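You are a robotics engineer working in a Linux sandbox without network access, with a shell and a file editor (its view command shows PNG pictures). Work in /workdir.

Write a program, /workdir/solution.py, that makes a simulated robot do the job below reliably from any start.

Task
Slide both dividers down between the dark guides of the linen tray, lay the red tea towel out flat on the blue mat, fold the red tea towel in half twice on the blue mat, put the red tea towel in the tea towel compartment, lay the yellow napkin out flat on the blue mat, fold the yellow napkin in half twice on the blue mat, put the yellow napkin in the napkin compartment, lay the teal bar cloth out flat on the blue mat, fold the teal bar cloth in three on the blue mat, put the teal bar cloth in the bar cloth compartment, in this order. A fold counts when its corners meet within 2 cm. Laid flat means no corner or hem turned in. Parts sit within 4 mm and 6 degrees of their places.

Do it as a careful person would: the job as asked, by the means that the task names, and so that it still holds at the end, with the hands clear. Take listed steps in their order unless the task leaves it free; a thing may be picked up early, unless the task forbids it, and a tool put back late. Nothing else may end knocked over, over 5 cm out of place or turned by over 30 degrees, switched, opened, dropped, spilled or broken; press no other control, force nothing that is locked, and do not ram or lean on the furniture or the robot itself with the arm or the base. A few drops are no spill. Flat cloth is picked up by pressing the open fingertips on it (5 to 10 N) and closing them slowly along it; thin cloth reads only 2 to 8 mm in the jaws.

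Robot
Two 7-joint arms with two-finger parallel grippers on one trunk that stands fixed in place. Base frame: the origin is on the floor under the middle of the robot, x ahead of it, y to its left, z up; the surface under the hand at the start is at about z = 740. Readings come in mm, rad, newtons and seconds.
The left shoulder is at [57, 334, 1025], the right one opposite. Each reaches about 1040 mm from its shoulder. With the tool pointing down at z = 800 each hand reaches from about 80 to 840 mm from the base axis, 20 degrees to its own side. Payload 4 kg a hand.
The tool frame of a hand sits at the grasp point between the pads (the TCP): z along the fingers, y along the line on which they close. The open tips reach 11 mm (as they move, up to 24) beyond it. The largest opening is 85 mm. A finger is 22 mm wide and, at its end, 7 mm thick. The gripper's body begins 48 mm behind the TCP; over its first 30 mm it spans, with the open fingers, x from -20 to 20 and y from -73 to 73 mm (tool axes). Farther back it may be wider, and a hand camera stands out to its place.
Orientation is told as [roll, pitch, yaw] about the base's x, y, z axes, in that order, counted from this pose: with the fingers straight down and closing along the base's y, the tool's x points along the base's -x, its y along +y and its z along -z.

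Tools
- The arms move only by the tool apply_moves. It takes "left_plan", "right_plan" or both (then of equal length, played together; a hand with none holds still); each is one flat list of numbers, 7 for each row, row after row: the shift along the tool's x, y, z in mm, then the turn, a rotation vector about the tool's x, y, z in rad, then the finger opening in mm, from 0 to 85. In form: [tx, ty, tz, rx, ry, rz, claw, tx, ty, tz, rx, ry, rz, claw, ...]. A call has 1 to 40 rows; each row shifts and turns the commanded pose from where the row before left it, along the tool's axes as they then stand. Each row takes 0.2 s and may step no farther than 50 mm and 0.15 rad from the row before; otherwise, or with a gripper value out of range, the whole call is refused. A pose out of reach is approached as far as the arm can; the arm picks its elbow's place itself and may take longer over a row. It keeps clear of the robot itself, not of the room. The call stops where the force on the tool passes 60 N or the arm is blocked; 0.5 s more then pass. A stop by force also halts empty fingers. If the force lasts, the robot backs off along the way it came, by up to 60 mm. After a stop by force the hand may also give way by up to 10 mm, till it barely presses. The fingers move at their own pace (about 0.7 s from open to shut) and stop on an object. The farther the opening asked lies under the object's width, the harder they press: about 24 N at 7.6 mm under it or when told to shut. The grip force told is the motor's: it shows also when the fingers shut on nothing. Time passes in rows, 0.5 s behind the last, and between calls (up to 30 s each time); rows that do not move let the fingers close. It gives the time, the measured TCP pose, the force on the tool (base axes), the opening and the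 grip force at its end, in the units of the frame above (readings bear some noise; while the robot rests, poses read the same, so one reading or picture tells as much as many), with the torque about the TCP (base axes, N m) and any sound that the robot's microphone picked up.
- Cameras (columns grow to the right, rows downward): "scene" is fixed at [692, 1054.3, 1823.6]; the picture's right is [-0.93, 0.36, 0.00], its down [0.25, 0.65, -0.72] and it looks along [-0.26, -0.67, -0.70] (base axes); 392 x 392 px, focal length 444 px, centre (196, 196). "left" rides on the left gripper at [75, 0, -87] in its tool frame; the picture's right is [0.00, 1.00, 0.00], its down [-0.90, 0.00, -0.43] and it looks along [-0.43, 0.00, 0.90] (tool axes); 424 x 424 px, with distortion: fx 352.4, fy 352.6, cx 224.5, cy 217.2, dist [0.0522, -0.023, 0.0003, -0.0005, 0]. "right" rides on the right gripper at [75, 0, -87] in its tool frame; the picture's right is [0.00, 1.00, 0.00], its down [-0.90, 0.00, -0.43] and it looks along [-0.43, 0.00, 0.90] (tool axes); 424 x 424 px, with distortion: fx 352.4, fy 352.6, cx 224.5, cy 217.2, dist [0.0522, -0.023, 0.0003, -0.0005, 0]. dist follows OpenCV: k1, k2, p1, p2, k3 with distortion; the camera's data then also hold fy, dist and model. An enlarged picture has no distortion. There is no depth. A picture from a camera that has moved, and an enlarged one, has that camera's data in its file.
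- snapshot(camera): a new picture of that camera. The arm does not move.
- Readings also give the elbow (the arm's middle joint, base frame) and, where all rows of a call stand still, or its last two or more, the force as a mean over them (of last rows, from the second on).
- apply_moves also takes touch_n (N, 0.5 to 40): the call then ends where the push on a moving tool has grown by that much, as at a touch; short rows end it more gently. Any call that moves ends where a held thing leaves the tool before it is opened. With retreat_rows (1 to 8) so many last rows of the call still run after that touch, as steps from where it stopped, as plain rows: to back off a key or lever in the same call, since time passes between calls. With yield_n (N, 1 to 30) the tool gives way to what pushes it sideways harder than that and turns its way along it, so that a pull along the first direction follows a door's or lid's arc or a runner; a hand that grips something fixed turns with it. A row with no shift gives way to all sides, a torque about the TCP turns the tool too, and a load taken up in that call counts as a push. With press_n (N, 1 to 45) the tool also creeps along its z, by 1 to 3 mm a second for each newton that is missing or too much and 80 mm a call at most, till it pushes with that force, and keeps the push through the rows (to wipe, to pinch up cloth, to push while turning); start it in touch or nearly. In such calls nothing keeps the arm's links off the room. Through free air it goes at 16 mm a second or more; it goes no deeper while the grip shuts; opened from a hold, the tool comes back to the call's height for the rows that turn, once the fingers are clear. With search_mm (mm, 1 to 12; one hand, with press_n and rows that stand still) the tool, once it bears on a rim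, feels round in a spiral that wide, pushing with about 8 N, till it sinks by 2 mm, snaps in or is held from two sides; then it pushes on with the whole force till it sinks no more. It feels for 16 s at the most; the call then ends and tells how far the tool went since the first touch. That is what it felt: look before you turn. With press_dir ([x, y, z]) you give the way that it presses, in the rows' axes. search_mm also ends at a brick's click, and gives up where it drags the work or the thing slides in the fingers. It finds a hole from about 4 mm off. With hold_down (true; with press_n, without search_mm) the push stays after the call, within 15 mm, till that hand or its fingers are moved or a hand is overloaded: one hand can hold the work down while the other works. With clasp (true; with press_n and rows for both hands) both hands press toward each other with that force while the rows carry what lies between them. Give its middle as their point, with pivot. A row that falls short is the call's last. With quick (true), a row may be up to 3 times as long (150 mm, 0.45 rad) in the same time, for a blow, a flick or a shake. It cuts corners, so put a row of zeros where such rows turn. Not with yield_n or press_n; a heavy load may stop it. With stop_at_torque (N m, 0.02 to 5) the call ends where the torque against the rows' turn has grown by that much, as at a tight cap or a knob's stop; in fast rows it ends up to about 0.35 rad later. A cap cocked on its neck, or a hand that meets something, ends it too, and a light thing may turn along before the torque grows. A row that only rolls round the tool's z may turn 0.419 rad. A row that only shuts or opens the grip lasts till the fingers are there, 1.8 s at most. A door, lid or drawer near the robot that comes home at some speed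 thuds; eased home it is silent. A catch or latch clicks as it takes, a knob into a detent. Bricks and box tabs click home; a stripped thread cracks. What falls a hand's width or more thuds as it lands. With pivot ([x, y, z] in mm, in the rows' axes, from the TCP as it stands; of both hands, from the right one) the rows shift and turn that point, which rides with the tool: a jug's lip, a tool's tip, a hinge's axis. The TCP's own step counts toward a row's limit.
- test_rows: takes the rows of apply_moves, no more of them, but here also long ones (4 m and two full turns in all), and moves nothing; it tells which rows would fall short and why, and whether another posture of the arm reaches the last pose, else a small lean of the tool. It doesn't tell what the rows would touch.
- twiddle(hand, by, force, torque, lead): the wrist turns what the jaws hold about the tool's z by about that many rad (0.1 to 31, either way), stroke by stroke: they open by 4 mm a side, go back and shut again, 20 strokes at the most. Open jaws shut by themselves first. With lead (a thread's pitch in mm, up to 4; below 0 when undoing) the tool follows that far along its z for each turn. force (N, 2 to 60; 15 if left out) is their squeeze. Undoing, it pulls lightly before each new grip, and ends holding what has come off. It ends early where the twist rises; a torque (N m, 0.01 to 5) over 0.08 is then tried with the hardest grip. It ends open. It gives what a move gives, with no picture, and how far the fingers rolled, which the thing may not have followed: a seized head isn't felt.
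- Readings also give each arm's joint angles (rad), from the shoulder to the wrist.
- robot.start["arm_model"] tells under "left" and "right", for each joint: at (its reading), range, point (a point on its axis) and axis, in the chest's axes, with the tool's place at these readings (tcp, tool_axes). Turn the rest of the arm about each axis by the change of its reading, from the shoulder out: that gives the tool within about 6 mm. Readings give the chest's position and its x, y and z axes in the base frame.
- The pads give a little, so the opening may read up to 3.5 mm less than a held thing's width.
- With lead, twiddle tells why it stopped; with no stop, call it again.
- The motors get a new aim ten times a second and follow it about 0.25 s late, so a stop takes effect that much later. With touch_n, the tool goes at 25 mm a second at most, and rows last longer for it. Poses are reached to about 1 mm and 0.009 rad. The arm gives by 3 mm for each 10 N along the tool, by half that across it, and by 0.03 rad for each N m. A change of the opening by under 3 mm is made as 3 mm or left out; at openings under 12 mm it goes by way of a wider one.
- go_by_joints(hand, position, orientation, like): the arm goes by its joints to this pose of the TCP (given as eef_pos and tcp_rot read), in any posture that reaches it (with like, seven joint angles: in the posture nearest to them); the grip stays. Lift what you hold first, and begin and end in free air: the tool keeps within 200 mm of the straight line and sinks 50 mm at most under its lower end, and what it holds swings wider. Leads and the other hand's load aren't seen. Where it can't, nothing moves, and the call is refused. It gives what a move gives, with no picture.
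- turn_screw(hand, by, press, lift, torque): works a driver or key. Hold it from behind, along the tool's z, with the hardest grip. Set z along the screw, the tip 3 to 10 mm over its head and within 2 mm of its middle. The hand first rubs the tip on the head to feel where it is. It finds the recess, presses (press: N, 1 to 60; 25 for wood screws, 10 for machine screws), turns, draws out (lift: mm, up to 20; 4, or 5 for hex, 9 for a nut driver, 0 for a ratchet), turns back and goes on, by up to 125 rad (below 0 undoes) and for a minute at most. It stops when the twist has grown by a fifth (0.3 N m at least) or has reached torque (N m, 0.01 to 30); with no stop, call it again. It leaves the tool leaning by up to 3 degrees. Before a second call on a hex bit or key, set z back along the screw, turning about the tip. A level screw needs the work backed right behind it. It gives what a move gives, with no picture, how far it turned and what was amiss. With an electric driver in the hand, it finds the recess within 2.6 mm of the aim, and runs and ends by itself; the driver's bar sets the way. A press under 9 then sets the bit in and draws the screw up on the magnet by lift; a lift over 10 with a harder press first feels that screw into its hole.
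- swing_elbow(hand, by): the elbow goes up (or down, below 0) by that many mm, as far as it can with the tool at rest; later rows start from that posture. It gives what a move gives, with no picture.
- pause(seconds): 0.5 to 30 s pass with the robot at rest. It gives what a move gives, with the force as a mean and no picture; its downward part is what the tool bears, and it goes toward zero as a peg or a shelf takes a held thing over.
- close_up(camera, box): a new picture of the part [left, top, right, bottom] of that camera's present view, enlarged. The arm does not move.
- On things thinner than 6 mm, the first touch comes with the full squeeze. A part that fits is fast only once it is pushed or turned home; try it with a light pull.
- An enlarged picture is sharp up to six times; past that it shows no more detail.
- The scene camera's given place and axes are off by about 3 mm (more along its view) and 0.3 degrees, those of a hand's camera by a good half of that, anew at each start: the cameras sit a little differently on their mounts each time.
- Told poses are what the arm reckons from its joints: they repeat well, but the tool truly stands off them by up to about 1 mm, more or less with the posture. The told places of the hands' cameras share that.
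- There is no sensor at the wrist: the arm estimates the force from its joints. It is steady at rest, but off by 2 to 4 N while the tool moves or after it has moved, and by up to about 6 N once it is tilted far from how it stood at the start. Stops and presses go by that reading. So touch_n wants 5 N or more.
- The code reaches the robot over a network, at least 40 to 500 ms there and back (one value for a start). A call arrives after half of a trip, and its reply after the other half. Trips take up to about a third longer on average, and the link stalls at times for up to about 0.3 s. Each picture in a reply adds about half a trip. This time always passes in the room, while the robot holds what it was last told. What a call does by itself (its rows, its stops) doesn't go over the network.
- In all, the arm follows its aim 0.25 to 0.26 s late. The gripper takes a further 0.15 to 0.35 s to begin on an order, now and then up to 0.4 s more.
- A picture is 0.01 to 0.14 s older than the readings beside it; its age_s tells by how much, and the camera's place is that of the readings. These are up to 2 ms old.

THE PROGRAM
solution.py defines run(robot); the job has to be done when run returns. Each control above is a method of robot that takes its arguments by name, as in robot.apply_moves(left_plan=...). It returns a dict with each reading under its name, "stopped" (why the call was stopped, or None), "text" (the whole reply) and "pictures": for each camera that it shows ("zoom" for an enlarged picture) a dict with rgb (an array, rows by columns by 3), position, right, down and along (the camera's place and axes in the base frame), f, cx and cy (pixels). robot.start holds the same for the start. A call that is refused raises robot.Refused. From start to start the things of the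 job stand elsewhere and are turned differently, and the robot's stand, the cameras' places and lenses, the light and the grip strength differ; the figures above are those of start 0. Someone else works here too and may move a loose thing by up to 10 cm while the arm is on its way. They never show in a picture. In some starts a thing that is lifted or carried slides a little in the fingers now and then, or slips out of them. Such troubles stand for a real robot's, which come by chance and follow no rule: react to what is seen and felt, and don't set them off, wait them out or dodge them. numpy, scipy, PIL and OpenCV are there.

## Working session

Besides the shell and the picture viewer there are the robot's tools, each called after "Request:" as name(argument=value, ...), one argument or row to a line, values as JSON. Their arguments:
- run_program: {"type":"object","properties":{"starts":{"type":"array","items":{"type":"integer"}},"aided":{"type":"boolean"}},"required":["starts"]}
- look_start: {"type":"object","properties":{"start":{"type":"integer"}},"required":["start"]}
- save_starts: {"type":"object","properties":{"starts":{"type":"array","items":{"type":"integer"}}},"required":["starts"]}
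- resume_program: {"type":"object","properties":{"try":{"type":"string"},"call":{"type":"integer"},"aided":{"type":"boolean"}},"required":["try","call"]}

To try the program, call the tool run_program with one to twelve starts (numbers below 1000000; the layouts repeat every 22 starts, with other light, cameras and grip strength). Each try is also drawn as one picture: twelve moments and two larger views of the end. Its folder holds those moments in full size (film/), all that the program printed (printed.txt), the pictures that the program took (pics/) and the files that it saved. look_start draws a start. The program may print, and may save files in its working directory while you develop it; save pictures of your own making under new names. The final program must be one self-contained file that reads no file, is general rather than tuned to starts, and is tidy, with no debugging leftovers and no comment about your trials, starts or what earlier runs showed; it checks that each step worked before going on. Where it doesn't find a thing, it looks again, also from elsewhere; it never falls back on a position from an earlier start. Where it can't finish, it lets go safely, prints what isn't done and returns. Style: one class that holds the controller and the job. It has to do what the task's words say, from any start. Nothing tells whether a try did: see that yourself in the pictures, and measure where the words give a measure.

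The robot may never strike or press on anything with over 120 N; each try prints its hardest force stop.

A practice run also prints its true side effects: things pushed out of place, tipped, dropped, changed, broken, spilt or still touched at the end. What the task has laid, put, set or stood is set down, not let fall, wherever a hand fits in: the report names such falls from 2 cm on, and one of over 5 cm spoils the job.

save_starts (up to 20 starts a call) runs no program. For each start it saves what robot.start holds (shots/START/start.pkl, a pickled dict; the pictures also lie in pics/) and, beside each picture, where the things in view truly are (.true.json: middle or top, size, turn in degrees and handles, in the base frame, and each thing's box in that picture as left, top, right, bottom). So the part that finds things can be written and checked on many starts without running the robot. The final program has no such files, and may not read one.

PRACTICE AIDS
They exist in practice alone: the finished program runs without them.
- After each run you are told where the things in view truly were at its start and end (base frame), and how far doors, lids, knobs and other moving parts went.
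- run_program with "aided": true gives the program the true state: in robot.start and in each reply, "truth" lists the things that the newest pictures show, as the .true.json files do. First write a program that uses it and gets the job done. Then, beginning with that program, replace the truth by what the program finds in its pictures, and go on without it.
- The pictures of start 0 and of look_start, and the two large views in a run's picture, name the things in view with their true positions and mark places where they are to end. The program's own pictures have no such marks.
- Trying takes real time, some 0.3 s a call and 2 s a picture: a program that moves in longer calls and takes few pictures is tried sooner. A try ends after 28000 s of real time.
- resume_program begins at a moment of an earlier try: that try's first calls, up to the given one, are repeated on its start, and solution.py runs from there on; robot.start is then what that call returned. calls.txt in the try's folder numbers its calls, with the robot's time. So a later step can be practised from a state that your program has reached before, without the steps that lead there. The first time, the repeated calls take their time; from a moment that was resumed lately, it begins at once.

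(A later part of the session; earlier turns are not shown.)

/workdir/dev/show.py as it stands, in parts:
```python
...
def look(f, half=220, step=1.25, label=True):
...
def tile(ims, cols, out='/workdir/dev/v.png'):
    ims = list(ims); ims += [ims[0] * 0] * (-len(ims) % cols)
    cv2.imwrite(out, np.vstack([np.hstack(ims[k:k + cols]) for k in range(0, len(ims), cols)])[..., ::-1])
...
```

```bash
        """Trail the cloth out by the best of its corners that a hand can get at."""
        options = []
        for corner, hand in itertools.product(shape["corners"], hands):
            spot = corner["tip"] + corner["inward"] * max(24, 12 / np.tan(corner["angle"] / 2))
            way, cost = self.plan_drag(hand, spot, corner["inward"], colour)
            options.append((3 * cost - max(self.trueness(corner), -3) + self.random.normal(0, 0.7), way))
        for hand in hands:
            way, cost = self.plan_drag(hand, shape["middle"], normal(unit(shape["middle"] - SHOULDER[hand][:2])), colour)
            options.append((3 * cost + 4, way))
        cost, way = min(options, key=lambda option: option[0])
        if cost == np.inf:
            raise Stuck(f"the {CLOTHS[colour]['name']} is out of reach")
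        return self.drag_out(way)

    def fetch(self, colour):
        """Bring a cloth from wherever it lies onto the mat."""
        middle = self.find_cloth(colour)
        hand = "left" if middle[1] > -100 else "right"
        for _ in range(2):
            self.travel(self.view_poses([hand], middle, 10), 85)
            shape = self.shape_in([self.picture(hand)], colour, middle)
            if shape is None:
                return False
            if shape["whole"]:
                break
            middle = shape["middle"]
        return self.drag_by_corner(shape, colour, HANDS if abs(middle[1]) < 100 else [hand])

    def holds_for(self, shape, colour):
        """Pairs of spots to lay the cloth down by: (promise, spots, inward, depth, span, opening, longest)."""
        corners, outline = shape["corners"], shape["outline"]
        long, short = CLOTHS[colour]["size"]
        diagonal = np.hypot(long, short)
        for corner, way in itertools.product(corners, (1, -1)):
            odds, run = self.trueness(corner), corner["runs"][way < 0]
            edge = outline[(corner["index"] + way * np.arange(len(outline))) % len(outline)]
            ends = [(way * (c["index"] - corner["index"]) % len(outline), c) for c in corners if c is not corner]
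            length, end = min(ends, key=lambda entry: entry[0], default=(0, None))

            def inside(at, by):
                return edge[at] + by * way * normal(unit(edge[at + 6] - edge[at - 6]))

            side = min((long, short), key=lambda side: abs(side - length))
            chord = end["tip"] - corner["tip"] if end else edge[-1]
            whole = abs(side - length) < 14 and np.linalg.norm(chord) > length - 20 and run > length - 60
            if whole and min(odds, self.trueness(end)) > -0.5:
                spots = inside(14, 14), inside(length - 14, 14)
                promise = 4 + odds + self.trueness(end) + (side == long)
                yield promise, spots, way * normal(chord), long + short - side, length - 27, 30, None
            elif run > 85 and corner["angle"] > 1.1:
                far = min(run - 22, (long if run > short + 10 else short) - 20)
                spots = inside(17, 17), inside(far, 17)
                yield odds + 2.5 * np.log(far / 70), spots, way * normal(spots[1] - spots[0]), 0.9 * diagonal, far - 18, 36, None
        for first, second in itertools.combinations(corners, 2):
            spots = [c["tip"] + c["inward"] * max(22, 12 / np.tan(c["angle"] / 2)) for c in (first, second)]
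            apart = np.linalg.norm(spots[0] - spots[1])
            odds = sorted(max(self.trueness(c), -3) for c in (first, second))
            if 100 < apart < long + 10:
                inward = normal(spots[1] - spots[0])
                inward = inward * np.sign(inward @ (shape["middle"] - spots[0]) + 1e-6)
                yield 0.5 * odds[1] + 0.7 * odds[0] - 1, spots, inward, 0.9 * diagonal, apart - 4, 40, diagonal

    def open_further(self, shape, colour):
        """Lay the cloth down anew by the places that promise most."""
        holds = [(hold[0] + self.random.normal(0, 0.3), *hold[1:]) for hold in self.holds_for(shape, colour)]
        best = None
        for promise, spots, inward, depth, span, opening, longest in sorted(holds, key=lambda hold: -hold[0]):
            if promise < (best[0] if best else -1.5):
                break
            way, cost = self.plan_lay(spots, inward, depth, span)
            if promise - cost > (best[0] if best else -1.5):
                best = promise - cost, way, opening, longest
        if best:
            return self.lay_by_two(*best[1:])
        return self.drag_by_corner(shape, colour, HANDS)

    def spread(self, colour, tries=14):
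        """Lay a cloth out flat on the mat; gives its corners."""
        self.fetch(colour)
        for _ in range(tries):
            shape = self.look_at_mat(colour)
            if shape is None:
                self.fetch(colour)
                continue
            quad = self.flat_quad(shape, colour)
            if quad is not None:
                return quad
            self.open_further(shape, colour)
        raise Stuck(f"the {CLOTHS[colour]['name']} does not lie flat")

E
cat > dev/p4_fold.py <<'E'
    # ------------------------------------------------------------------ folding

    INSET, BACK, OPEN, BRUSH, LOW, TILT, APEX = 14, 24, 30, 30, 8, 0.0, 0.75

    def plan_fold(self, edge, onto, count):
        """A way for one or two hands to lay an edge's two corners onto two places, with its cost."""
        along, forth = unit(edge[1] - edge[0]), unit(onto.mean(0) - edge.mean(0))
        insets = np.array([14 * along, -14 * along])
        starts, ends = edge + insets + self.INSET * forth, onto + insets - self.BACK * forth
        if count == 1:
            starts, ends = starts.mean(0, keepdims=True), ends.mean(0, keepdims=True)
        height = self.APEX * (np.linalg.norm(onto.mean(0) - edge.mean(0)) / 2 - 25)
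        keys = ((0, 0, 20, 0), (0, 60, 20, 0), (0.35, height, 1, 0), (0.65, height, 1, 0.5), (1, self.LOW, 4, 1))
        options = []
        for hands in itertools.permutations(HANDS, count):
            for yaws in itertools.product(*(yaws_across(hand, start, forth) for hand, start in zip(hands, starts))):
                options.append(eased_way([({hand: pose_at(start + share * (end - start), self.level + z, yaw, tilt * self.TILT * forth)
                                            for hand, start, end, yaw in zip(hands, starts, ends, yaws)}, rocking)
                                          for share, z, rocking, tilt in keys]))
        return min(options, key=lambda option: option[1])

    def fold_over(self, way, forth):
        hands = list(way[0])
        if count_is_one := len(hands) == 1:
            self.travel({OTHER[hands[0]]: self.rest_pose(OTHER[hands[0]])})
        if self.pinch(way[0], self.OPEN, np.r_[12 * forth, 20]) and self.move(*way[2:], step=25):
            self.let_go(hands, 36, self.BRUSH * forth)
            return True
        self.give_up_hold(hands)
        return False

    def fold(self, quad, forth, share=1.0, count=2):
        """Fold the edge that lies against `forth` over, by a share of the way to the opposite edge."""
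        k = np.argmin((quad + np.roll(quad, -1, 0)) @ forth)
        edge, opposite = quad[[k, (k + 1) % 4]], quad[[k - 1, (k + 2) % 4]]
        onto = edge + share * (opposite - edge)
        way, cost = self.plan_fold(edge, onto, count)
        self.note = (edge, onto, cost)
        if cost == np.inf:
            raise Stuck("no way to fold")
        return self.fold_over(way, unit(onto.mean(0) - edge.mean(0)))

E
cat > dev/build.sh <<'E'
#!/bin/bash
cd /workdir/dev && cat p[0-9]_*.py > job.py && python3 -c "import job"
E
chmod +x dev/build.sh && dev/build.sh && python3 - <<'E'
import re
s=open('/workdir/dev/dbg.py').read()
s=s.replace("TRACE = 'find_mat fetch drag_out lay_by_two stretch pinch look_at_mat spread open_further find_cloth is_flat'.split()",
"TRACE = 'find_mat fetch drag_out lay_by_two stretch pinch look_at_mat spread fold fold_over give_up_hold put_away fit_divider'.split()")
s=s.replace("s.log('>', name, *[short(x) for x in a]); s.stack.append(name)","s.log('>', name, *[short(x[0] if isinstance(x, list) and x and isinstance(x[0], dict) else x) for x in a]); s.stack.append(name)")
s=s.replace("if r is not None: s.log('<', name, short(r))","if name == 'look_at_mat' and r:\n                q, m = quad_of(r['outline']); s.log('  Q', np.round(q).astype(int).tolist(), 'sides', np.round(np.linalg.norm(q - np.roll(q, 1, 0), axis=1)), 'misfit %.1f' % m, 'blunt', np.array([np.linalg.norm(r['outline'] - c, axis=1).min() for c in q]).round(1), [c['height'] for c in r['corners']])\n            elif r is not None: s.log('<', name, short(r))")
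s=s.replace("short(v[:8])","short(v[:8])")
s+='''
def save_state(c):
    with open('state.pkl', 'wb') as f: pickle.dump({k: getattr(c, k) for k in ('mat', 'mat_turn', 'level', 'mount')}, f)
def load_state(c, run):
    c.__dict__.update(pickle.load(open(f'/workdir/runs/{run}/state.pkl', 'rb')))
'''
open('/workdir/dev/dbg.py','w').write(s)
E
cat > solution.py <<'E'
import sys; sys.path.insert(0, '/workdir/dev')
from dbg import *
def run(robot):
    c = Debug(robot)
    def go():
        for h in HANDS: c.take_posture(h)
        c.find_mat(); save_state(c); c.log('MAT', c.mat, c.mat_turn, c.level, c.mount)
        colour = ['red', 'yellow', 'teal'][start_number() % 3]
        quad = c.spread(colour, 7)
        print('flat', colour, c.robot.calls)
    guarded(c, go)
E
python3 - <<'E'
import sys,time,pickle; sys.path.insert(0,'/workdir/dev')
from job import *
from show import *
# offline check of planners on saved looks
class R: start={}
c=LinenJob(R)
for f in sorted(glob.glob('/workdir/runs/007_start[01]/look*.pkl')):
    L=pickle.load(open(f,'rb')); d=os.path.dirname(f); c.mat=L['mat']; c.level=742
    pics=[shot(d,n)['pic'] for n in L['shots']]
    t=time.time(); sh=c.shape_in(pics,L['colour'],c.mat); t1=time.time()-t
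    hs=sorted(c.holds_for(sh,L['colour']),key=lambda h:-h[0])
    print(f[-22:],round(t1,2),sh['area'],sh['whole'],[(int(np.degrees(k['angle'])),k['height'],[int(r) for r in k['runs']],round(c.trueness(k),1)) for k in sh['corners']])
    for h in hs[:2]:
        t=time.time(); w,cost=c.plan_lay(*h[1:5]); print('    ',round(h[0],1),np.round(h[1]).tolist(),h[3:],round(cost,2),round(time.time()-t,2))
    t=time.time(); print(c.plan_drag('left',sh['corners'][0]['tip'],sh['corners'][0]['inward'],L['colour'])[1],time.time()-t)
E
```

```text
007_start0/look015.pkl 0.12 54362 True [(125, None, [109, 180], np.float64(-2.7)), (128, np.float64(5.5), [19, 38], np.float64(-3.5)), (98, np.float64(14.5), [43, 46], np.float64(-0.7)), (93, np.float64(1.5), [23, 45], np.float64(1.2)), (134, np.float64(0.5), [69, 87], np.float64(-3.2))]
     -0.6 [[386.0, -92.0], [373.0, 50.0]] (np.float64(389.7374115991433), np.int64(140), 36, None) 0.47 0.12
     -2.1 [[393.0, -105.0], [444.0, -155.0]] (np.float64(389.7374115991433), np.int64(69), 36, None) inf 0.0
0.0 0.0012888908386230469
007_start0/look019.pkl 0.08 56046 True [(131, None, [19, 19], np.float64(-4.6)), (60, None, [122, 28], np.float64(-5.4)), (102, np.float64(5.5), [142, 19], np.float64(-0.1)), (88, np.float64(-1.0), [303, 138], np.float64(2.3))]
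     5.7 [[463.0, 162.0], [491.0, -87.0]] (np.float64(389.7374115991433), np.int64(263), 36, None) 0.35 0.07
     3.5 [[462.0, 164.0], [564.0, 161.0]] (np.float64(389.7374115991433), np.int64(98), 36, None) inf 0.0
0.0016322656596875023 0.002347707748413086
007_start0/look023.pkl 0.07 57264 True [(138, None, [26, 19], np.float64(-5.5)), (64, None, [32, 19], np.float64(-2.3)), (76, None, [19, 19], np.float64(-0.8)), (120, np.float64(1.5), [148, 19], np.float64(-2.0)), (88, np.float64(-1.5), [305, 149], np.float64(2.7))]
     6.1 [[463.0, 160.0], [488.0, -95.0]] (np.float64(389.7374115991433), np.int64(265), 36, None) 0.34 0.07
     4.1 [[464.0, 158.0], [573.0, 158.0]] (np.float64(389.7374115991433), np.int64(109), 36, None) 2.13 0.08
0.002676295901139298 0.006855964660644531
007_start0/look029.pkl 0.07 68094 True [(135, np.float64(26.0), [23, 23], np.float64(-6.0)), (62, None, [19, 29], np.float64(-2.6)), (101, np.float64(-4.0), [24, 196], np.float64(0.6)), (84, np.float64(3.0), [44, 28], np.float64(1.6))]
     2.9 [[475.0, 93.0], [405.0, -45.0]] (np.float64(389.7374115991433), np.int64(156), 36, None) 0.05 0.0
     0.2 [[474.0, 93.0], [288.0, 202.0]] (np.float64(389.7374115991433), np.float64(211.5354950942385), 40, np.float64(433.0415684434925)) 0.2 0.0
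0.0 0.0011675357818603516Traceback (most recent call last):
  File "<stdin>", line 11, in <module>
  File "/workdir/dev/job.py", line 761, in holds_for
    spots = inside(17, 17), inside(far, 17)
                            ~~~~~~^^^^^^^^^
  File "/workdir/dev/job.py", line 750, in inside
    return edge[at] + by * way * normal(unit(edge[at + 6] - edge[at - 6]))
           ~~~~^^^^
IndexError: only integers, slices (`:`), ellipsis (`...`), numpy.newaxis (`None`) and integer or boolean arrays are valid indices
```

```bash
cd /workdir && sed -i 's/far = min(run - 22, (long if run > short + 10 else short) - 20)/far = int(min(run - 22, (long if run > short + 10 else short) - 20))/' dev/p3_cloth.py && dev/build.sh
```

```text
(no output)
```

Request:
run_program(
  starts=[0,1,2,3,4,5,6,7,8,9,10,11],
  aided=true,
)

```text
start 0: the program ran to its end; ended at 280 s after 108 calls; force stops 0; side effects: none; picture: runs/008_start0/film.png
truly, at the start (base frame, mm): bamboo divider middle [712.0, -68.0, 766.0], turned -89.0 degrees; bamboo divider middle [762.0, -68.0, 766.0], turned -89.0 degrees; red tea towel middle [656.0, 425.0, 757.0], its own corners [[727.0, 494.0, 741.0], [773.0, 451.0, 748.0], [735.0, 358.0, 741.0], [574.0, 442.0, 745.0]], 23% lying open; blue mat top [440.0, 10.0, 742.0], turned -90.0 degrees; tea towel compartment top [676.0, -410.0, 748.0], turned -90.0 degrees; yellow napkin middle [392.0, 437.0, 756.0], its own corners [[359.0, 529.0, 741.0], [352.0, 403.0, 742.0], [441.0, 320.0, 741.0], [436.0, 550.0, 741.0]], 37% lying open; napkin compartment top [495.0, -410.0, 748.0], turned -90.0 degrees; teal bar cloth middle [699.0, 153.0, 764.0], its own corners [[766.0, 145.0, 744.0], [678.0, 99.0, 745.0], [760.0, 135.0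, 763.0], [671.0, 265.0, 743.0]], 26% lying open; bar cloth compartment top [344.0, -410.0, 748.0], turned -90.0 degrees; bamboo linen tray middle [525.0, -410.0, 764.0], turned -90.0 degrees; divider rest middle [737.0, -68.0, 750.0], turned -89.0 degrees
truly, at the end (base frame, mm): bamboo divider middle [712.0, -68.0, 766.0], turned -89.0 degrees; bamboo divider middle [762.0, -68.0, 766.0], turned -89.0 degrees; red tea towel middle [479.0, -34.0, 746.0], its own corners [[611.0, 168.0, 743.0], [353.0, 168.0, 750.0], [341.0, -228.0, 743.0], [580.0, -166.0, 743.0]], 86% lying open; blue mat top [440.0, 10.0, 742.0], turned -90.0 degrees; tea towel compartment top [676.0, -410.0, 748.0], turned -90.0 degrees; yellow napkin middle [392.0, 437.0, 756.0], its own corners [[359.0, 529.0, 741.0], [352.0, 403.0, 742.0], [441.0, 320.0, 741.0], [436.0, 550.0, 741.0]], 37% lying open; napkin compartment top [495.0, -410.0, 748.0], turned -90.0 degrees; teal bar cloth middle [699.0, 153.0, 764.0], its own corners [[766.0, 145.0, 744.0], [678.0, 99.0, 745.0], [760.0, 135.0, 763.0], [671.0, 265.0, 743.0]], 26% lying open; bar cloth compartment top [344.0, -410.0, 748.0], turned -90.0 degrees; divider rest middle [737.0, -68.0, 750.0], turned -89.0 degrees; bamboo linen tray middle [525.0, -410.0, 764.0], turned -90.0 degrees
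EXC Stuck('the red tea towel does not lie flat')

start 1: the program ran to its end; ended at 275 s after 108 calls; force stops 0; side effects: none; picture: runs/008_start1/film.png
truly, at the start (base frame, mm): bamboo divider middle [743.0, -114.0, 766.0], turned -101.0 degrees; bamboo divider middle [792.0, -124.0, 766.0], turned -101.0 degrees; red tea towel middle [656.0, 362.0, 758.0], its own corners [[732.0, 419.0, 741.0], [763.0, 350.0, 741.0], [724.0, 280.0, 741.0], [620.0, 453.0, 742.0]], 23% lying open; blue mat top [490.0, -40.0, 742.0], turned -90.0 degrees; tea towel compartment top [726.0, -460.0, 748.0], turned -90.0 degrees; yellow napkin middle [430.0, 330.0, 755.0], its own corners [[402.0, 426.0, 741.0], [385.0, 292.0, 743.0], [434.0, 267.0, 758.0], [477.0, 432.0, 741.0]], 33% lying open; napkin compartment top [545.0, -460.0, 748.0], turned -90.0 degrees; teal bar cloth middle [764.0, 107.0, 762.0], its own corners [[835.0, 109.0, 744.0], [753.0, 18.0, 746.0], [820.0, 66.0, 760.0], [694.0, 223.0, 746.0]], 27% lying open; bar cloth compartment top [394.0, -460.0, 748.0], turned -90.0 degrees; divider rest middle [768.0, -119.0, 750.0], turned -101.0 degrees; bamboo linen tray middle [575.0, -460.0, 764.0], turned -90.0 degrees
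truly, at the end (base frame, mm): bamboo divider middle [743.0, -114.0, 766.0], turned -101.0 degrees; bamboo divider middle [792.0, -124.0, 766.0], turned -101.0 degrees; red tea towel middle [656.0, 363.0, 758.0], its own corners [[732.0, 419.0, 741.0], [763.0, 350.0, 741.0], [724.0, 280.0, 741.0], [620.0, 454.0, 742.0]], 23% lying open; blue mat top [490.0, -40.0, 742.0], turned -90.0 degrees; tea towel compartment top [726.0, -460.0, 748.0], turned -90.0 degrees; yellow napkin middle [491.0, 5.0, 744.0], its own corners [[362.0, -132.0, 743.0], [363.0, 141.0, 743.0], [626.0, 137.0, 745.0], [613.0, -108.0, 772.0]], 97% lying open; napkin compartment top [545.0, -460.0, 748.0], turned -90.0 degrees; teal bar cloth middle [764.0, 107.0, 762.0], its own corners [[835.0, 109.0, 744.0], [753.0, 18.0, 746.0], [820.0, 66.0, 760.0], [694.0, 223.0, 746.0]], 27% lying open; bar cloth compartment top [394.0, -460.0, 748.0], turned -90.0 degrees; divider rest middle [768.0, -119.0, 750.0], turned -101.0 degrees; bamboo linen tray middle [575.0, -460.0, 764.0], turned -90.0 degrees
EXC Stuck('the yellow napkin does not lie flat')

start 2: the program ran to its end; ended at 147 s after 63 calls; force stops 0; side effects: none; picture: runs/008_start2/film.png
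truly, at the start (base frame, mm): bamboo divider middle [711.0, -56.0, 766.0], turned -65.0 degrees; bamboo divider middle [757.0, -36.0, 766.0], turned -65.0 degrees; red tea towel middle [654.0, 419.0, 755.0], its own corners [[726.0, 487.0, 741.0], [770.0, 435.0, 741.0], [736.0, 329.0, 741.0], [550.0, 465.0, 743.0]], 25% lying open; blue mat top [440.0, 10.0, 742.0], turned -90.0 degrees; tea towel compartment top [676.0, -410.0, 748.0], turned -90.0 degrees; yellow napkin middle [379.0, 402.0, 758.0], its own corners [[377.0, 485.0, 741.0], [338.0, 364.0, 742.0], [397.0, 299.0, 754.0], [420.0, 491.0, 741.0]], 28% lying open; napkin compartment top [495.0, -410.0, 748.0], turned -90.0 degrees; teal bar cloth middle [728.0, 152.0, 765.0], its own corners [[793.0, 160.0, 744.0], [719.0, 97.0, 745.0], [790.0, 155.0, 766.0], [673.0, 250.0, 743.0]], 24% lying open; bar cloth compartment top [344.0, -410.0, 748.0], turned -90.0 degrees; bamboo linen tray middle [525.0, -410.0, 764.0], turned -90.0 degrees; divider rest middle [734.0, -46.0, 750.0], turned -65.0 degrees
truly, at the end (base frame, mm): bamboo divider middle [711.0, -56.0, 766.0], turned -65.0 degrees; bamboo divider middle [757.0, -36.0, 766.0], turned -65.0 degrees; red tea towel middle [654.0, 419.0, 755.0], its own corners [[726.0, 487.0, 741.0], [770.0, 435.0, 741.0], [736.0, 329.0, 741.0], [550.0, 465.0, 743.0]], 25% lying open; blue mat top [440.0, 10.0, 742.0], turned -90.0 degrees; tea towel compartment top [676.0, -410.0, 748.0], turned -90.0 degrees; yellow napkin middle [379.0, 402.0, 758.0], its own corners [[377.0, 485.0, 741.0], [338.0, 364.0, 742.0], [397.0, 299.0, 754.0], [420.0, 491.0, 741.0]], 28% lying open; napkin compartment top [495.0, -410.0, 748.0], turned -90.0 degrees; teal bar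 cloth middle [437.0, 3.0, 745.0], its own corners [[558.0, -118.0, 745.0], [558.0, 128.0, 745.0], [316.0, 124.0, 745.0], [314.0, -119.0, 747.0]], 99% lying open; bar cloth compartment top [344.0, -410.0, 748.0], turned -90.0 degrees
flat teal 63

start 3: the program ran to its end; ended at 279 s after 112 calls; force stops 0; side effects: none; picture: runs/008_start3/film.png
truly, at the start (base frame, mm): bamboo divider middle [692.0, -176.0, 766.0], turned -81.0 degrees; bamboo divider middle [742.0, -168.0, 766.0], turned -81.0 degrees; red tea towel middle [682.0, 337.0, 759.0], its own corners [[765.0, 388.0, 741.0], [808.0, 345.0, 741.0], [750.0, 287.0, 741.0], [547.0, 354.0, 741.0]], 26% lying open; blue mat top [440.0, -90.0, 742.0], turned -90.0 degrees; tea towel compartment top [676.0, -510.0, 748.0], turned -90.0 degrees; yellow napkin middle [405.0, 322.0, 756.0], its own corners [[330.0, 390.0, 741.0], [383.0, 275.0, 743.0], [509.0, 236.0, 741.0], [401.0, 430.0, 742.0]], 36% lying open; napkin compartment top [495.0, -510.0, 748.0], turned -90.0 degrees; teal bar cloth middle [761.0, 68.0, 761.0], its own corners [[820.0, 80.0, 750.0], [759.0, -16.0, 745.0], [827.0, 65.0, 754.0], [681.0, 166.0, 743.0]], 25% lying open; bar cloth compartment top [344.0, -510.0, 748.0], turned -90.0 degrees; divider rest middle [717.0, -172.0, 750.0], turned -81.0 degrees; bamboo linen tray middle [525.0, -510.0, 764.0], turned -90.0 degrees
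truly, at the end (base frame, mm): bamboo divider middle [692.0, -176.0, 766.0], turned -81.0 degrees; bamboo divider middle [742.0, -168.0, 766.0], turned -81.0 degrees; red tea towel middle [561.0, -66.0, 753.0], its own corners [[514.0, -51.0, 744.0], [460.0, -26.0, 766.0], [498.0, -148.0, 743.0], [499.0, -175.0, 755.0]], 29% lying open; blue mat top [440.0, -90.0, 742.0], turned -90.0 degrees; tea towel compartment top [676.0, -510.0, 748.0], turned -90.0 degrees; yellow napkin middle [405.0, 323.0, 756.0], its own corners [[330.0, 390.0, 741.0], [383.0, 275.0, 743.0], [509.0, 236.0, 741.0], [400.0, 430.0, 742.0]], 36% lying open; napkin compartment top [495.0, -510.0, 748.0], turned -90.0 degrees; teal bar cloth middle [761.0, 68.0, 761.0], its own corners [[820.0, 80.0, 750.0], [759.0, -16.0, 745.0], [827.0, 65.0, 754.0], [681.0, 166.0, 743.0]], 25% lying open; bar cloth compartment top [344.0, -510.0, 748.0], turned -90.0 degrees; divider rest middle [717.0, -172.0, 750.0], turned -81.0 degrees; bamboo linen tray middle [525.0, -510.0, 764.0], turned -90.0 degrees
EXC Stuck('the red tea towel does not lie flat')

start 4: the program ran to its end; ended at 265 s after 115 calls; force stops 0; side effects: none; picture: runs/008_start4/film.png
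truly, at the start (base frame, mm): bamboo divider middle [699.0, -155.0, 766.0], turned -109.0 degrees; bamboo divider middle [747.0, -171.0, 766.0], turned -109.0 degrees; red tea towel middle [635.0, 327.0, 758.0], its own corners [[724.0, 353.0, 741.0], [736.0, 281.0, 741.0], [690.0, 246.0, 743.0], [520.0, 373.0, 741.0]], 23% lying open; blue mat top [440.0, -90.0, 742.0], turned -90.0 degrees; tea towel compartment top [676.0, -510.0, 748.0], turned -90.0 degrees; yellow napkin middle [360.0, 354.0, 754.0], its own corners [[301.0, 429.0, 741.0], [333.0, 314.0, 742.0], [389.0, 319.0, 777.0], [365.0, 485.0, 741.0]], 38% lying open; napkin compartment top [495.0, -510.0, 748.0], turned -90.0 degrees; teal bar cloth middle [730.0, 55.0, 764.0], its own corners [[795.0, 49.0, 744.0], [712.0, 0.0, 745.0], [790.0, 42.0, 764.0], [703.0, 166.0, 744.0]], 25% lying open; bar cloth compartment top [344.0, -510.0, 748.0], turned -90.0 degrees; bamboo linen tray middle [525.0, -510.0, 764.0], turned -90.0 degrees; divider rest middle [723.0, -163.0, 750.0], turned -109.0 degrees
truly, at the end (base frame, mm): bamboo divider middle [465.0, 93.0, 762.0], turned -180.0 degrees; bamboo divider middle [736.0, -186.0, 766.0], turned -153.0 degrees; red tea towel middle [635.0, 327.0, 758.0], its own corners [[724.0, 353.0, 741.0], [736.0, 281.0, 741.0], [690.0, 246.0, 743.0], [520.0, 373.0, 741.0]], 23% lying open; blue mat top [440.0, -90.0, 742.0], turned -90.0 degrees; tea towel compartment top [676.0, -510.0, 748.0], turned -90.0 degrees; yellow napkin middle [473.0, -65.0, 746.0], its own corners [[597.0, 77.0, 743.0], [355.0, 42.0, 743.0], [343.0, -204.0, 746.0], [582.0, -170.0, 743.0]], 86% lying open; napkin compartment top [495.0, -510.0, 748.0], turned -90.0 degrees;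 teal bar cloth middle [730.0, 56.0, 763.0], its own corners [[795.0, 49.0, 744.0], [712.0, 1.0, 745.0], [792.0, 45.0, 765.0], [703.0, 166.0, 744.0]], 26% lying open; bar cloth compartment top [344.0, -510.0, 748.0], turned -90.0 degrees; divider rest middle [723.0, -165.0, 750.0], turned -153.0 degrees; bamboo linen tray middle [525.0, -510.0, 764.0], turned -90.0 degrees
EXC Stuck('the yellow napkin does not lie flat')

start 5: the program ran to its end; ended at 107 s after 45 calls; force stops 0; side effects: none; picture: runs/008_start5/film.png
truly, at the start (base frame, mm): bamboo divider middle [714.0, -142.0, 766.0], turned -99.0 degrees; bamboo divider middle [763.0, -150.0, 766.0], turned -99.0 degrees; red tea towel middle [634.0, 351.0, 758.0], its own corners [[725.0, 367.0, 741.0], [753.0, 306.0, 741.0], [673.0, 256.0, 741.0], [524.0, 395.0, 741.0]], 24% lying open; blue mat top [440.0, -90.0, 742.0], turned -90.0 degrees; tea towel compartment top [676.0, -510.0, 748.0], turned -90.0 degrees; yellow napkin middle [363.0, 344.0, 756.0], its own corners [[308.0, 414.0, 741.0], [327.0, 292.0, 743.0], [379.0, 293.0, 763.0], [418.0, 431.0, 741.0]], 30% lying open; napkin compartment top [495.0, -510.0, 748.0], turned -90.0 degrees; teal bar cloth middle [735.0, 51.0, 767.0], its own corners [[800.0, 75.0, 743.0], [723.0, 1.0, 744.0], [797.0, 62.0, 783.0], [684.0, 157.0, 743.0]], 27% lying open; bar cloth compartment top [344.0, -510.0, 748.0], turned -90.0 degrees; bamboo linen tray middle [525.0, -510.0, 764.0], turned -90.0 degrees; divider rest middle [739.0, -146.0, 750.0], turned -99.0 degrees
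truly, at the end (base frame, mm): bamboo divider middle [714.0, -142.0, 766.0], turned -99.0 degrees; bamboo divider middle [763.0, -150.0, 766.0], turned -99.0 degrees; red tea towel middle [634.0, 351.0, 758.0], its own corners [[725.0, 367.0, 741.0], [753.0, 306.0, 741.0], [673.0, 256.0, 741.0], [524.0, 395.0, 741.0]], 24% lying open; blue mat top [440.0, -90.0, 742.0], turned -90.0 degrees; tea towel compartment top [676.0, -510.0, 748.0], turned -90.0 degrees; yellow napkin middle [363.0, 344.0, 756.0], its own corners [[308.0, 414.0, 741.0], [327.0, 292.0, 743.0], [379.0, 293.0, 763.0], [418.0, 431.0, 741.0]], 30% lying open; napkin compartment top [495.0, -510.0, 748.0], turned -90.0 degrees; teal bar cloth middle [406.0, -30.0, 745.0], its own corners [[524.0, -157.0, 745.0], [529.0, 91.0, 745.0], [284.0, 92.0, 745.0], [284.0, -153.0, 748.0]], 100% lying open; bar cloth compartment top [344.0, -510.0, 748.0], turned -90.0 degrees
flat teal 45

start 6: the program ran to its end; ended at 271 s after 114 calls; force stops 0; side effects: none; picture: runs/008_start6/film.png
truly, at the start (base frame, mm): bamboo divider middle [695.0, 100.0, 766.0], turned -96.0 degrees; bamboo divider middle [745.0, 95.0, 766.0], turned -96.0 degrees; red tea towel middle [673.0, 631.0, 757.0], its own corners [[758.0, 675.0, 741.0], [796.0, 627.0, 741.0], [730.0, 548.0, 741.0], [534.0, 645.0, 741.0]], 26% lying open; blue mat top [440.0, 210.0, 742.0], turned -90.0 degrees; tea towel compartment top [676.0, -210.0, 748.0], turned -90.0 degrees; yellow napkin middle [354.0, 641.0, 756.0], its own corners [[327.0, 733.0, 741.0], [307.0, 609.0, 742.0], [457.0, 544.0, 741.0], [392.0, 754.0, 743.0]], 37% lying open; napkin compartment top [495.0, -210.0, 748.0], turned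 -90.0 degrees; teal bar cloth middle [753.0, 364.0, 764.0], its own corners [[821.0, 357.0, 744.0], [735.0, 313.0, 745.0], [816.0, 349.0, 772.0], [729.0, 476.0, 743.0]], 26% lying open; bar cloth compartment top [344.0, -210.0, 748.0], turned -90.0 degrees; bamboo linen tray middle [525.0, -210.0, 764.0], turned -90.0 degrees
truly, at the end (base frame, mm): bamboo divider middle [695.0, 100.0, 766.0], turned -96.0 degrees; bamboo divider middle [745.0, 95.0, 766.0], turned -96.0 degrees; red tea towel middle [418.0, 194.0, 744.0], its own corners [[221.0, 344.0, 736.0], [209.0, 71.0, 734.0], [605.0, 95.0, 743.0], [593.0, 292.0, 761.0]], 91% lying open; blue mat top [440.0, 210.0, 742.0], turned -90.0 degrees; tea towel compartment top [676.0, -210.0, 748.0], turned -90.0 degrees; yellow napkin middle [354.0, 641.0, 756.0], its own corners [[327.0, 733.0, 741.0], [307.0, 609.0, 742.0], [457.0, 544.0, 741.0], [392.0, 754.0, 743.0]], 37% lying open; napkin compartment top [495.0, -210.0, 748.0], turned -90.0 degrees; teal bar cloth middle [753.0, 364.0, 764.0], its own corners [[821.0, 357.0, 744.0], [735.0, 313.0, 745.0], [816.0, 349.0, 772.0], [729.0, 476.0, 743.0]], 26% lying open; bar cloth compartment top [344.0, -210.0, 748.0], turned -90.0 degrees; divider rest middle [720.0, 98.0, 750.0], turned -96.0 degrees; bamboo linen tray middle [525.0, -210.0, 764.0], turned -90.0 degrees
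EXC Stuck('the red tea towel does not lie flat')

start 7: the program ran to its end; ended at 235 s after 111 calls; force stops 0; side effects: none; picture: runs/008_start7/film.png
truly, at the start (base frame, mm): bamboo divider middle [719.0, -91.0, 766.0], turned -89.0 degrees; bamboo divider middle [769.0, -90.0, 766.0], turned -89.0 degrees; red tea towel middle [657.0, 391.0, 756.0], its own corners [[744.0, 446.0, 741.0], [776.0, 400.0, 747.0], [711.0, 297.0, 741.0], [520.0, 414.0, 741.0]], 26% lying open; blue mat top [490.0, -40.0, 742.0], turned -90.0 degrees; tea towel compartment top [726.0, -460.0, 748.0], turned -90.0 degrees; yellow napkin middle [386.0, 358.0, 754.0], its own corners [[361.0, 448.0, 741.0], [349.0, 323.0, 742.0], [443.0, 237.0, 741.0], [426.0, 473.0, 741.0]], 37% lying open; napkin compartment top [545.0, -460.0, 748.0], turned -90.0 degrees; teal bar cloth middle [806.0, 103.0, 762.0], its own corners [[868.0, 118.0, 743.0], [797.0, 29.0, 744.0], [870.0, 92.0, 747.0], [753.0, 225.0, 744.0]], 26% lying open; bar cloth compartment top [394.0, -460.0, 748.0], turned -90.0 degrees; bamboo linen tray middle [575.0, -460.0, 764.0], turned -90.0 degrees; divider rest middle [744.0, -90.0, 750.0], turned -89.0 degrees
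truly, at the end (base frame, mm): bamboo divider middle [719.0, -91.0, 766.0], turned -89.0 degrees; bamboo divider middle [769.0, -90.0, 766.0], turned -89.0 degrees; red tea towel middle [657.0, 391.0, 756.0], its own corners [[744.0, 446.0, 741.0], [776.0, 400.0, 747.0], [711.0, 297.0, 741.0], [520.0, 414.0, 741.0]], 26% lying open; blue mat top [490.0, -40.0, 742.0], turned -90.0 degrees; tea towel compartment top [726.0, -460.0, 748.0], turned -90.0 degrees; yellow napkin middle [494.0, 3.0, 744.0], its own corners [[364.0, 145.0, 743.0], [359.0, -132.0, 743.0], [621.0, -138.0, 747.0], [623.0, 134.0, 745.0]], 98% lying open; napkin compartment top [545.0, -460.0, 748.0], turned -90.0 degrees; teal bar cloth middle [806.0, 103.0, 762.0], its own corners [[868.0, 118.0, 743.0], [797.0, 29.0, 744.0], [870.0, 92.0, 747.0], [753.0, 225.0, 744.0]], 26% lying open; bar cloth compartment top [394.0, -460.0, 748.0], turned -90.0 degrees; divider rest middle [744.0, -90.0, 750.0], turned -89.0 degrees; bamboo linen tray middle [575.0, -460.0, 764.0], turned -90.0 degrees
EXC Stuck('the yellow napkin does not lie flat')

start 8: the program ran to its end; ended at 121 s after 58 calls; force stops 0; side effects: none; picture: runs/008_start8/film.png
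truly, at the start (base frame, mm): bamboo divider middle [677.0, -122.0, 766.0], turned -85.0 degrees; bamboo divider middle [727.0, -117.0, 766.0], turned -85.0 degrees; red tea towel middle [688.0, 349.0, 758.0], its own corners [[763.0, 408.0, 741.0], [805.0, 365.0, 745.0], [734.0, 302.0, 754.0], [554.0, 365.0, 741.0]], 25% lying open; blue mat top [440.0, -40.0, 742.0], turned -90.0 degrees; tea towel compartment top [676.0, -460.0, 748.0], turned -90.0 degrees; yellow napkin middle [404.0, 351.0, 757.0], its own corners [[381.0, 439.0, 741.0], [351.0, 309.0, 742.0], [431.0, 243.0, 742.0], [447.0, 455.0, 742.0]], 33% lying open; napkin compartment top [495.0, -460.0, 748.0], turned -90.0 degrees; teal bar cloth middle [732.0, 127.0, 763.0], its own corners [[790.0, 148.0, 743.0], [723.0, 70.0, 743.0], [797.0, 123.0, 754.0], [692.0, 239.0, 746.0]], 26% lying open; bar cloth compartment top [344.0, -460.0, 748.0], turned -90.0 degrees; bamboo linen tray middle [525.0, -460.0, 764.0], turned -90.0 degrees
truly, at the end (base frame, mm): bamboo divider middle [677.0, -122.0, 766.0], turned -85.0 degrees; bamboo divider middle [727.0, -117.0, 766.0], turned -85.0 degrees; red tea towel middle [688.0, 349.0, 758.0], its own corners [[763.0, 408.0, 741.0], [805.0, 365.0, 745.0], [734.0, 302.0, 754.0], [554.0, 365.0, 741.0]], 25% lying open; blue mat top [440.0, -40.0, 742.0], turned -90.0 degrees; tea towel compartment top [676.0, -460.0, 748.0], turned -90.0 degrees; yellow napkin middle [404.0, 351.0, 757.0], its own corners [[381.0, 439.0, 741.0], [351.0, 309.0, 742.0], [431.0, 243.0, 742.0], [447.0, 455.0, 742.0]], 33% lying open; napkin compartment top [495.0, -460.0, 748.0], turned -90.0 degrees; teal bar cloth middle [444.0, 0.0, 745.0], its own corners [[322.0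, 124.0, 749.0], [567.0, 120.0, 745.0], [568.0, -123.0, 745.0], [323.0, -125.0, 745.0]], 100% lying open; bar cloth compartment top [344.0, -460.0, 748.0], turned -90.0 degrees; divider rest middle [702.0, -120.0, 750.0], turned -85.0 degrees
flat teal 58

start 9: the program ran to its end; ended at 286 s after 117 calls; force stops 0; side effects: none; picture: runs/008_start9/film.png
truly, at the start (base frame, mm): bamboo divider middle [666.0, -57.0, 766.0], turned -90.0 degrees; bamboo divider middle [716.0, -57.0, 766.0], turned -90.0 degrees; red tea towel middle [699.0, 417.0, 757.0], its own corners [[768.0, 482.0, 741.0], [818.0, 433.0, 756.0], [770.0, 337.0, 741.0], [578.0, 388.0, 747.0]], 23% lying open; blue mat top [440.0, 10.0, 742.0], turned -90.0 degrees; tea towel compartment top [676.0, -410.0, 748.0], turned -90.0 degrees; yellow napkin middle [418.0, 394.0, 755.0], its own corners [[353.0, 459.0, 741.0], [391.0, 345.0, 742.0], [505.0, 291.0, 741.0], [457.0, 522.0, 741.0]], 38% lying open; napkin compartment top [495.0, -410.0, 748.0], turned -90.0 degrees; teal bar cloth middle [738.0, 157.0, 761.0], its own corners [[797.0, 169.0, 753.0], [738.0, 80.0, 747.0], [804.0, 144.0, 747.0], [667.0, 253.0, 744.0]], 26% lying open; bar cloth compartment top [344.0, -410.0, 748.0], turned -90.0 degrees; divider rest middle [691.0, -57.0, 750.0], turned -90.0 degrees; bamboo linen tray middle [525.0, -410.0, 764.0], turned -90.0 degrees
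truly, at the end (base frame, mm): bamboo divider middle [666.0, -57.0, 766.0], turned -90.0 degrees; bamboo divider middle [716.0, -57.0, 766.0], turned -90.0 degrees; red tea towel middle [396.0, -2.0, 741.0], its own corners [[595.0, -138.0, 743.0], [591.0, 135.0, 743.0], [231.0, 128.0, 701.0], [223.0, -138.0, 706.0]], 91% lying open; blue mat top [440.0, 10.0, 742.0], turned -90.0 degrees; tea towel compartment top [676.0, -410.0, 748.0], turned -90.0 degrees; yellow napkin middle [418.0, 394.0, 755.0], its own corners [[353.0, 459.0, 741.0], [391.0, 345.0, 742.0], [505.0, 291.0, 741.0], [457.0, 522.0, 741.0]], 38% lying open; napkin compartment top [495.0, -410.0, 748.0], turned -90.0 degrees; teal bar cloth middle [735.0, 156.0, 761.0], its own corners [[797.0, 169.0, 753.0], [738.0, 80.0, 747.0], [804.0, 145.0, 747.0], [626.0, 218.0, 744.0]], 26% lying open; bar cloth compartment top [344.0, -410.0, 748.0], turned -90.0 degrees; divider rest middle [691.0, -57.0, 750.0], turned -90.0 degrees; bamboo linen tray middle [525.0, -410.0, 764.0], turned -90.0 degrees
EXC Stuck('the red tea towel does not lie flat')

start 10: the program ran to its end; ended at 269 s after 108 calls; force stops 1, the hardest at 60 N; side effects: none; picture: runs/008_start10/film.png
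truly, at the start (base frame, mm): bamboo divider middle [738.0, -247.0, 766.0], turned -92.0 degrees; bamboo divider middle [788.0, -248.0, 766.0], turned -92.0 degrees; red tea towel middle [638.0, 249.0, 757.0], its own corners [[732.0, 296.0, 741.0], [762.0, 239.0, 745.0], [671.0, 126.0, 741.0], [484.0, 271.0, 745.0]], 26% lying open; blue mat top [490.0, -140.0, 742.0], turned -90.0 degrees; tea towel compartment top [726.0, -560.0, 748.0], turned -90.0 degrees; yellow napkin middle [391.0, 241.0, 755.0], its own corners [[360.0, 334.0, 741.0], [354.0, 203.0, 741.0], [439.0, 118.0, 741.0], [437.0, 353.0, 741.0]], 36% lying open; napkin compartment top [545.0, -560.0, 748.0], turned -90.0 degrees; teal bar cloth middle [782.0, 27.0, 763.0], its own corners [[840.0, 48.0, 743.0], [773.0, -30.0, 743.0], [847.0, 23.0, 754.0], [742.0, 139.0, 746.0]], 26% lying open; bar cloth compartment top [394.0, -560.0, 748.0], turned -90.0 degrees; divider rest middle [763.0, -247.0, 750.0], turned -92.0 degrees; bamboo linen tray middle [575.0, -560.0, 764.0], turned -90.0 degrees
truly, at the end (base frame, mm): bamboo divider middle [738.0, -247.0, 766.0], turned -92.0 degrees; bamboo divider middle [788.0, -248.0, 766.0], turned -92.0 degrees; red tea towel middle [638.0, 249.0, 757.0], its own corners [[732.0, 296.0, 741.0], [762.0, 239.0, 745.0], [671.0, 126.0, 742.0], [484.0, 284.0, 748.0]], 26% lying open; blue mat top [490.0, -140.0, 742.0], turned -90.0 degrees; tea towel compartment top [726.0, -560.0, 748.0], turned -90.0 degrees; yellow napkin middle [506.0, -89.0, 744.0], its own corners [[387.0, 59.0, 743.0], [628.0, 33.0, 743.0], [591.0, -228.0, 743.0], [392.0, -194.0, 767.0]], 88% lying open; napkin compartment top [545.0, -560.0, 748.0], turned -90.0 degrees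; teal bar cloth middle [782.0, 27.0, 763.0], its own corners [[840.0, 48.0, 743.0], [773.0, -30.0, 743.0], [847.0, 23.0, 754.0], [742.0, 139.0, 746.0]], 26% lying open; bar cloth compartment top [394.0, -560.0, 748.0], turned -90.0 degrees; divider rest middle [763.0, -247.0, 750.0], turned -92.0 degrees; bamboo linen tray middle [575.0, -560.0, 764.0], turned -90.0 degrees
EXC Stuck('the yellow napkin does not lie flat')

start 11: the program ran to its end; ended at 149 s after 68 calls; force stops 0; side effects: none; picture: runs/008_start11/film.png
truly, at the start (base frame, mm): bamboo divider middle [675.0, -34.0, 766.0], turned -95.0 degrees; bamboo divider middle [725.0, -39.0, 766.0], turned -95.0 degrees; red tea towel middle [659.0, 399.0, 756.0], its own corners [[733.0, 463.0, 741.0], [771.0, 413.0, 741.0], [734.0, 328.0, 744.0], [523.0, 409.0, 741.0]], 25% lying open; blue mat top [440.0, 10.0, 742.0], turned -90.0 degrees; tea towel compartment top [676.0, -410.0, 748.0], turned -90.0 degrees; yellow napkin middle [340.0, 385.0, 756.0], its own corners [[298.0, 452.0, 741.0], [294.0, 324.0, 743.0], [390.0, 268.0, 744.0], [398.0, 448.0, 741.0]], 34% lying open; napkin compartment top [495.0, -410.0, 748.0], turned -90.0 degrees; teal bar cloth middle [730.0, 153.0, 767.0], its own corners [[789.0, 167.0, 744.0], [705.0, 96.0, 744.0], [777.0, 131.0, 778.0], [678.0, 249.0, 743.0]], 25% lying open; bar cloth compartment top [344.0, -410.0, 748.0], turned -90.0 degrees; divider rest middle [700.0, -37.0, 750.0], turned -95.0 degrees; bamboo linen tray middle [525.0, -410.0, 764.0], turned -90.0 degrees
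truly, at the end (base frame, mm): bamboo divider middle [675.0, -34.0, 766.0], turned -95.0 degrees; bamboo divider middle [725.0, -39.0, 766.0], turned -95.0 degrees; red tea towel middle [659.0, 399.0, 756.0], its own corners [[733.0, 463.0, 741.0], [771.0, 413.0, 741.0], [734.0, 328.0, 744.0], [523.0, 409.0, 741.0]], 25% lying open; blue mat top [440.0, 10.0, 742.0], turned -90.0 degrees; tea towel compartment top [676.0, -410.0, 748.0], turned -90.0 degrees; yellow napkin middle [340.0, 385.0, 756.0], its own corners [[298.0, 452.0, 741.0], [294.0, 324.0, 743.0], [390.0, 268.0, 744.0], [398.0, 448.0, 741.0]], 34% lying open; napkin compartment top [495.0, -410.0, 748.0], turned -90.0 degrees; teal bar cloth middle [437.0, 0.0, 745.0], its own corners [[557.0, 124.0, 745.0], [315.0, 119.0, 745.0], [316.0, -119.0, 745.0], [558.0, -124.0, 752.0]], 100% lying open; bar cloth compartment top [344.0, -410.0, 748.0], turned -90.0 degrees; divider rest middle [700.0, -37.0, 750.0], turned -95.0 degrees
flat teal 68
```

```bash
cd /workdir && python3 - <<'E'
import sys; sys.path.insert(0,'/workdir/dev')
from show import *
ims=[]
for s in (0,3,6,9):
    fs=sorted(glob.glob(f'runs/008_start{s}/look*.pkl'))[:7]
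    row=[look(f,half=250,step=2.2,label=False) for f in fs]; row+=[row[0]*0]*(7-len(row)); ims+=row
tile(ims,7)
E
grep -h "stopped\|out of reach\|REFUSED" runs/008_*/log.txt | grep -v touch_n | cut -c1-260 | head -20; grep -h MAT runs/008_*/log.txt | cut -c1-220
```

```text
[104   259  583]     . apply 1  l[569  -4 771] w2.0 F[-0.8  0.  -0.3] r[ 568 -248  770] w2.4 F[0.6 1.4 0.5] stops so far: 1, the hardest at 60 N stopped in row 1 (right hand): the force on the tool passed its limit at 60 N (the readings are from after the stop
[ 40    90  194]     . apply 1  l[424  32 796] w3.9 F[ 0.6  0.3 -1.6] r[378 -54 796] w0.0 F[-0.7 -0.3 -1.7] stopped in row 1 (right hand): the held thing left the tool; the commanded pose is now the measured one
[ 28    74  129]     . apply 14  l[ 491  196 1162] w0.4 F[0.3 2.5 0.6] stopped in row 13 (left hand): the held thing left the tool; the commanded pose is now the measured one
[109   272  619]     . apply 14  l[ 564  -79 1027] w2.3 F[ 2.6 10.7 -5. ] r[ 529 -164 1020] w2.0 F[ -3.2 -12.3   7. ] right hand out of reach, approached as far as the arm can: row 7 (row 7: the arm would meet the other arm; short by 18.0 mm and 0.017 rad)
[ 56   128  230]     . apply 17  l[ 651  -12 1116] w2.5 F[13.4 33.3  6.6] r[ 661  -80 1126] w0.9 F[-14.  -37.5  -5. ] right hand out of reach, approached as far as the arm can: row 1 (row 1: the arm would meet the other arm; short by 9.0 mm and 0.052 rad)
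[ 19    48   60] MAT [439.68   9.41] -0.00016219042542992977 742.0 {'left': array([ 1.12, -0.47, -0.01, -0.45,  2.47, -0.26]), 'right': array([ 0.43, -0.21, -1.37, -0.25, -0.2 , -0.3 ])}
[ 19    49   62] MAT [489.56 -39.73] -0.0017328946150111752 742.0 {'left': array([-0.29, -0.39, -2.2 , -0.79, -1.67,  0.06]), 'right': array([-0.07, -0.95,  0.44,  2.86,  0.09, -1.31])}
[ 19    48   67] MAT [ 489.82 -139.95] -0.00020793371965450893 742.0 {'left': array([-0.54, -2.75, -3.31,  0.47, -3.93,  2.78]), 'right': array([-1.62, -1.53, -0.03,  0.79, -3.29, -4.48])}
[ 19    47   74] MAT [439.96  10.36] -0.0015118523162572835 742.0 {'left': array([-0.54,  0.69,  1.65, -3.75, -1.74, -0.07]), 'right': array([-1.38,  1.14, -1.09, -1.97, -1.36,  0.89])}
[ 19    52   77] MAT [439.84  10.53] -0.0005852998998868909 742.0 {'left': array([-0.2 ,  1.12, -0.21, -1.49, -1.57,  0.13]), 'right': array([ 0.12,  1.42,  1.69, -0.81, -1.84,  2.13])}
[ 19    50   77] MAT [439.06 -90.42] -9.302141850879643e-05 742.0 {'left': array([-1.14,  0.52,  4.86,  2.15, -0.23,  1.45]), 'right': array([-0.71, -0.76,  1.79,  2.5 , -1.2 ,  0.09])}
[ 19    53   73] MAT [440.06 -89.37] 0.005225474477667243 742.0 {'left': array([ 0.32, -1.12,  0.14, -0.51,  1.65, -2.83]), 'right': array([-0.68, -0.07, -2.52, -0.27,  1.58, -0.44])}
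[ 19    47   68] MAT [439.47 -90.4 ] 0.0012414337533624507 742.0 {'left': array([-0.23, -1.34, -2.05, -0.87, -1.24,  1.5 ]), 'right': array([-1.25,  0.24, -0.26, -2.76, -1.07, -0.08])}
[ 19    34   48] MAT [439.99 209.79] -0.001194640502337012 742.0 {'left': array([ 0.66, -0.54, -0.04, -0.58,  0.39, -0.65]), 'right': array([ 0.12,  0.42, -0.56, -2.43,  4.14,  0.12])}
[ 19    45   56] MAT [490.22 -39.92] -0.00033595814160628033 742.0 {'left': array([-0.95,  0.94,  0.89,  4.78,  0.22,  1.98]), 'right': array([ 0.51, -0.31, -0.09,  0.33,  0.08,  0.19])}
[ 19    38   46] MAT [440.82 -40.02] 0.0007077570128709578 742.0 {'left': array([-0.9 ,  0.19,  3.32,  0.18, -1.15,  0.76]), 'right': array([ 0.17, -0.62, -1.05,  0.22,  0.78, -0.77])}
[ 19    46   61] MAT [439.86  10.2 ] -0.0006098804977855715 742.0 {'left': array([ 0.62, -0.28,  0.09, -0.49,  0.86,  0.62]), 'right': array([-1.19, -0.31, -2.02, -0.89, -0.43,  0.85])}
```

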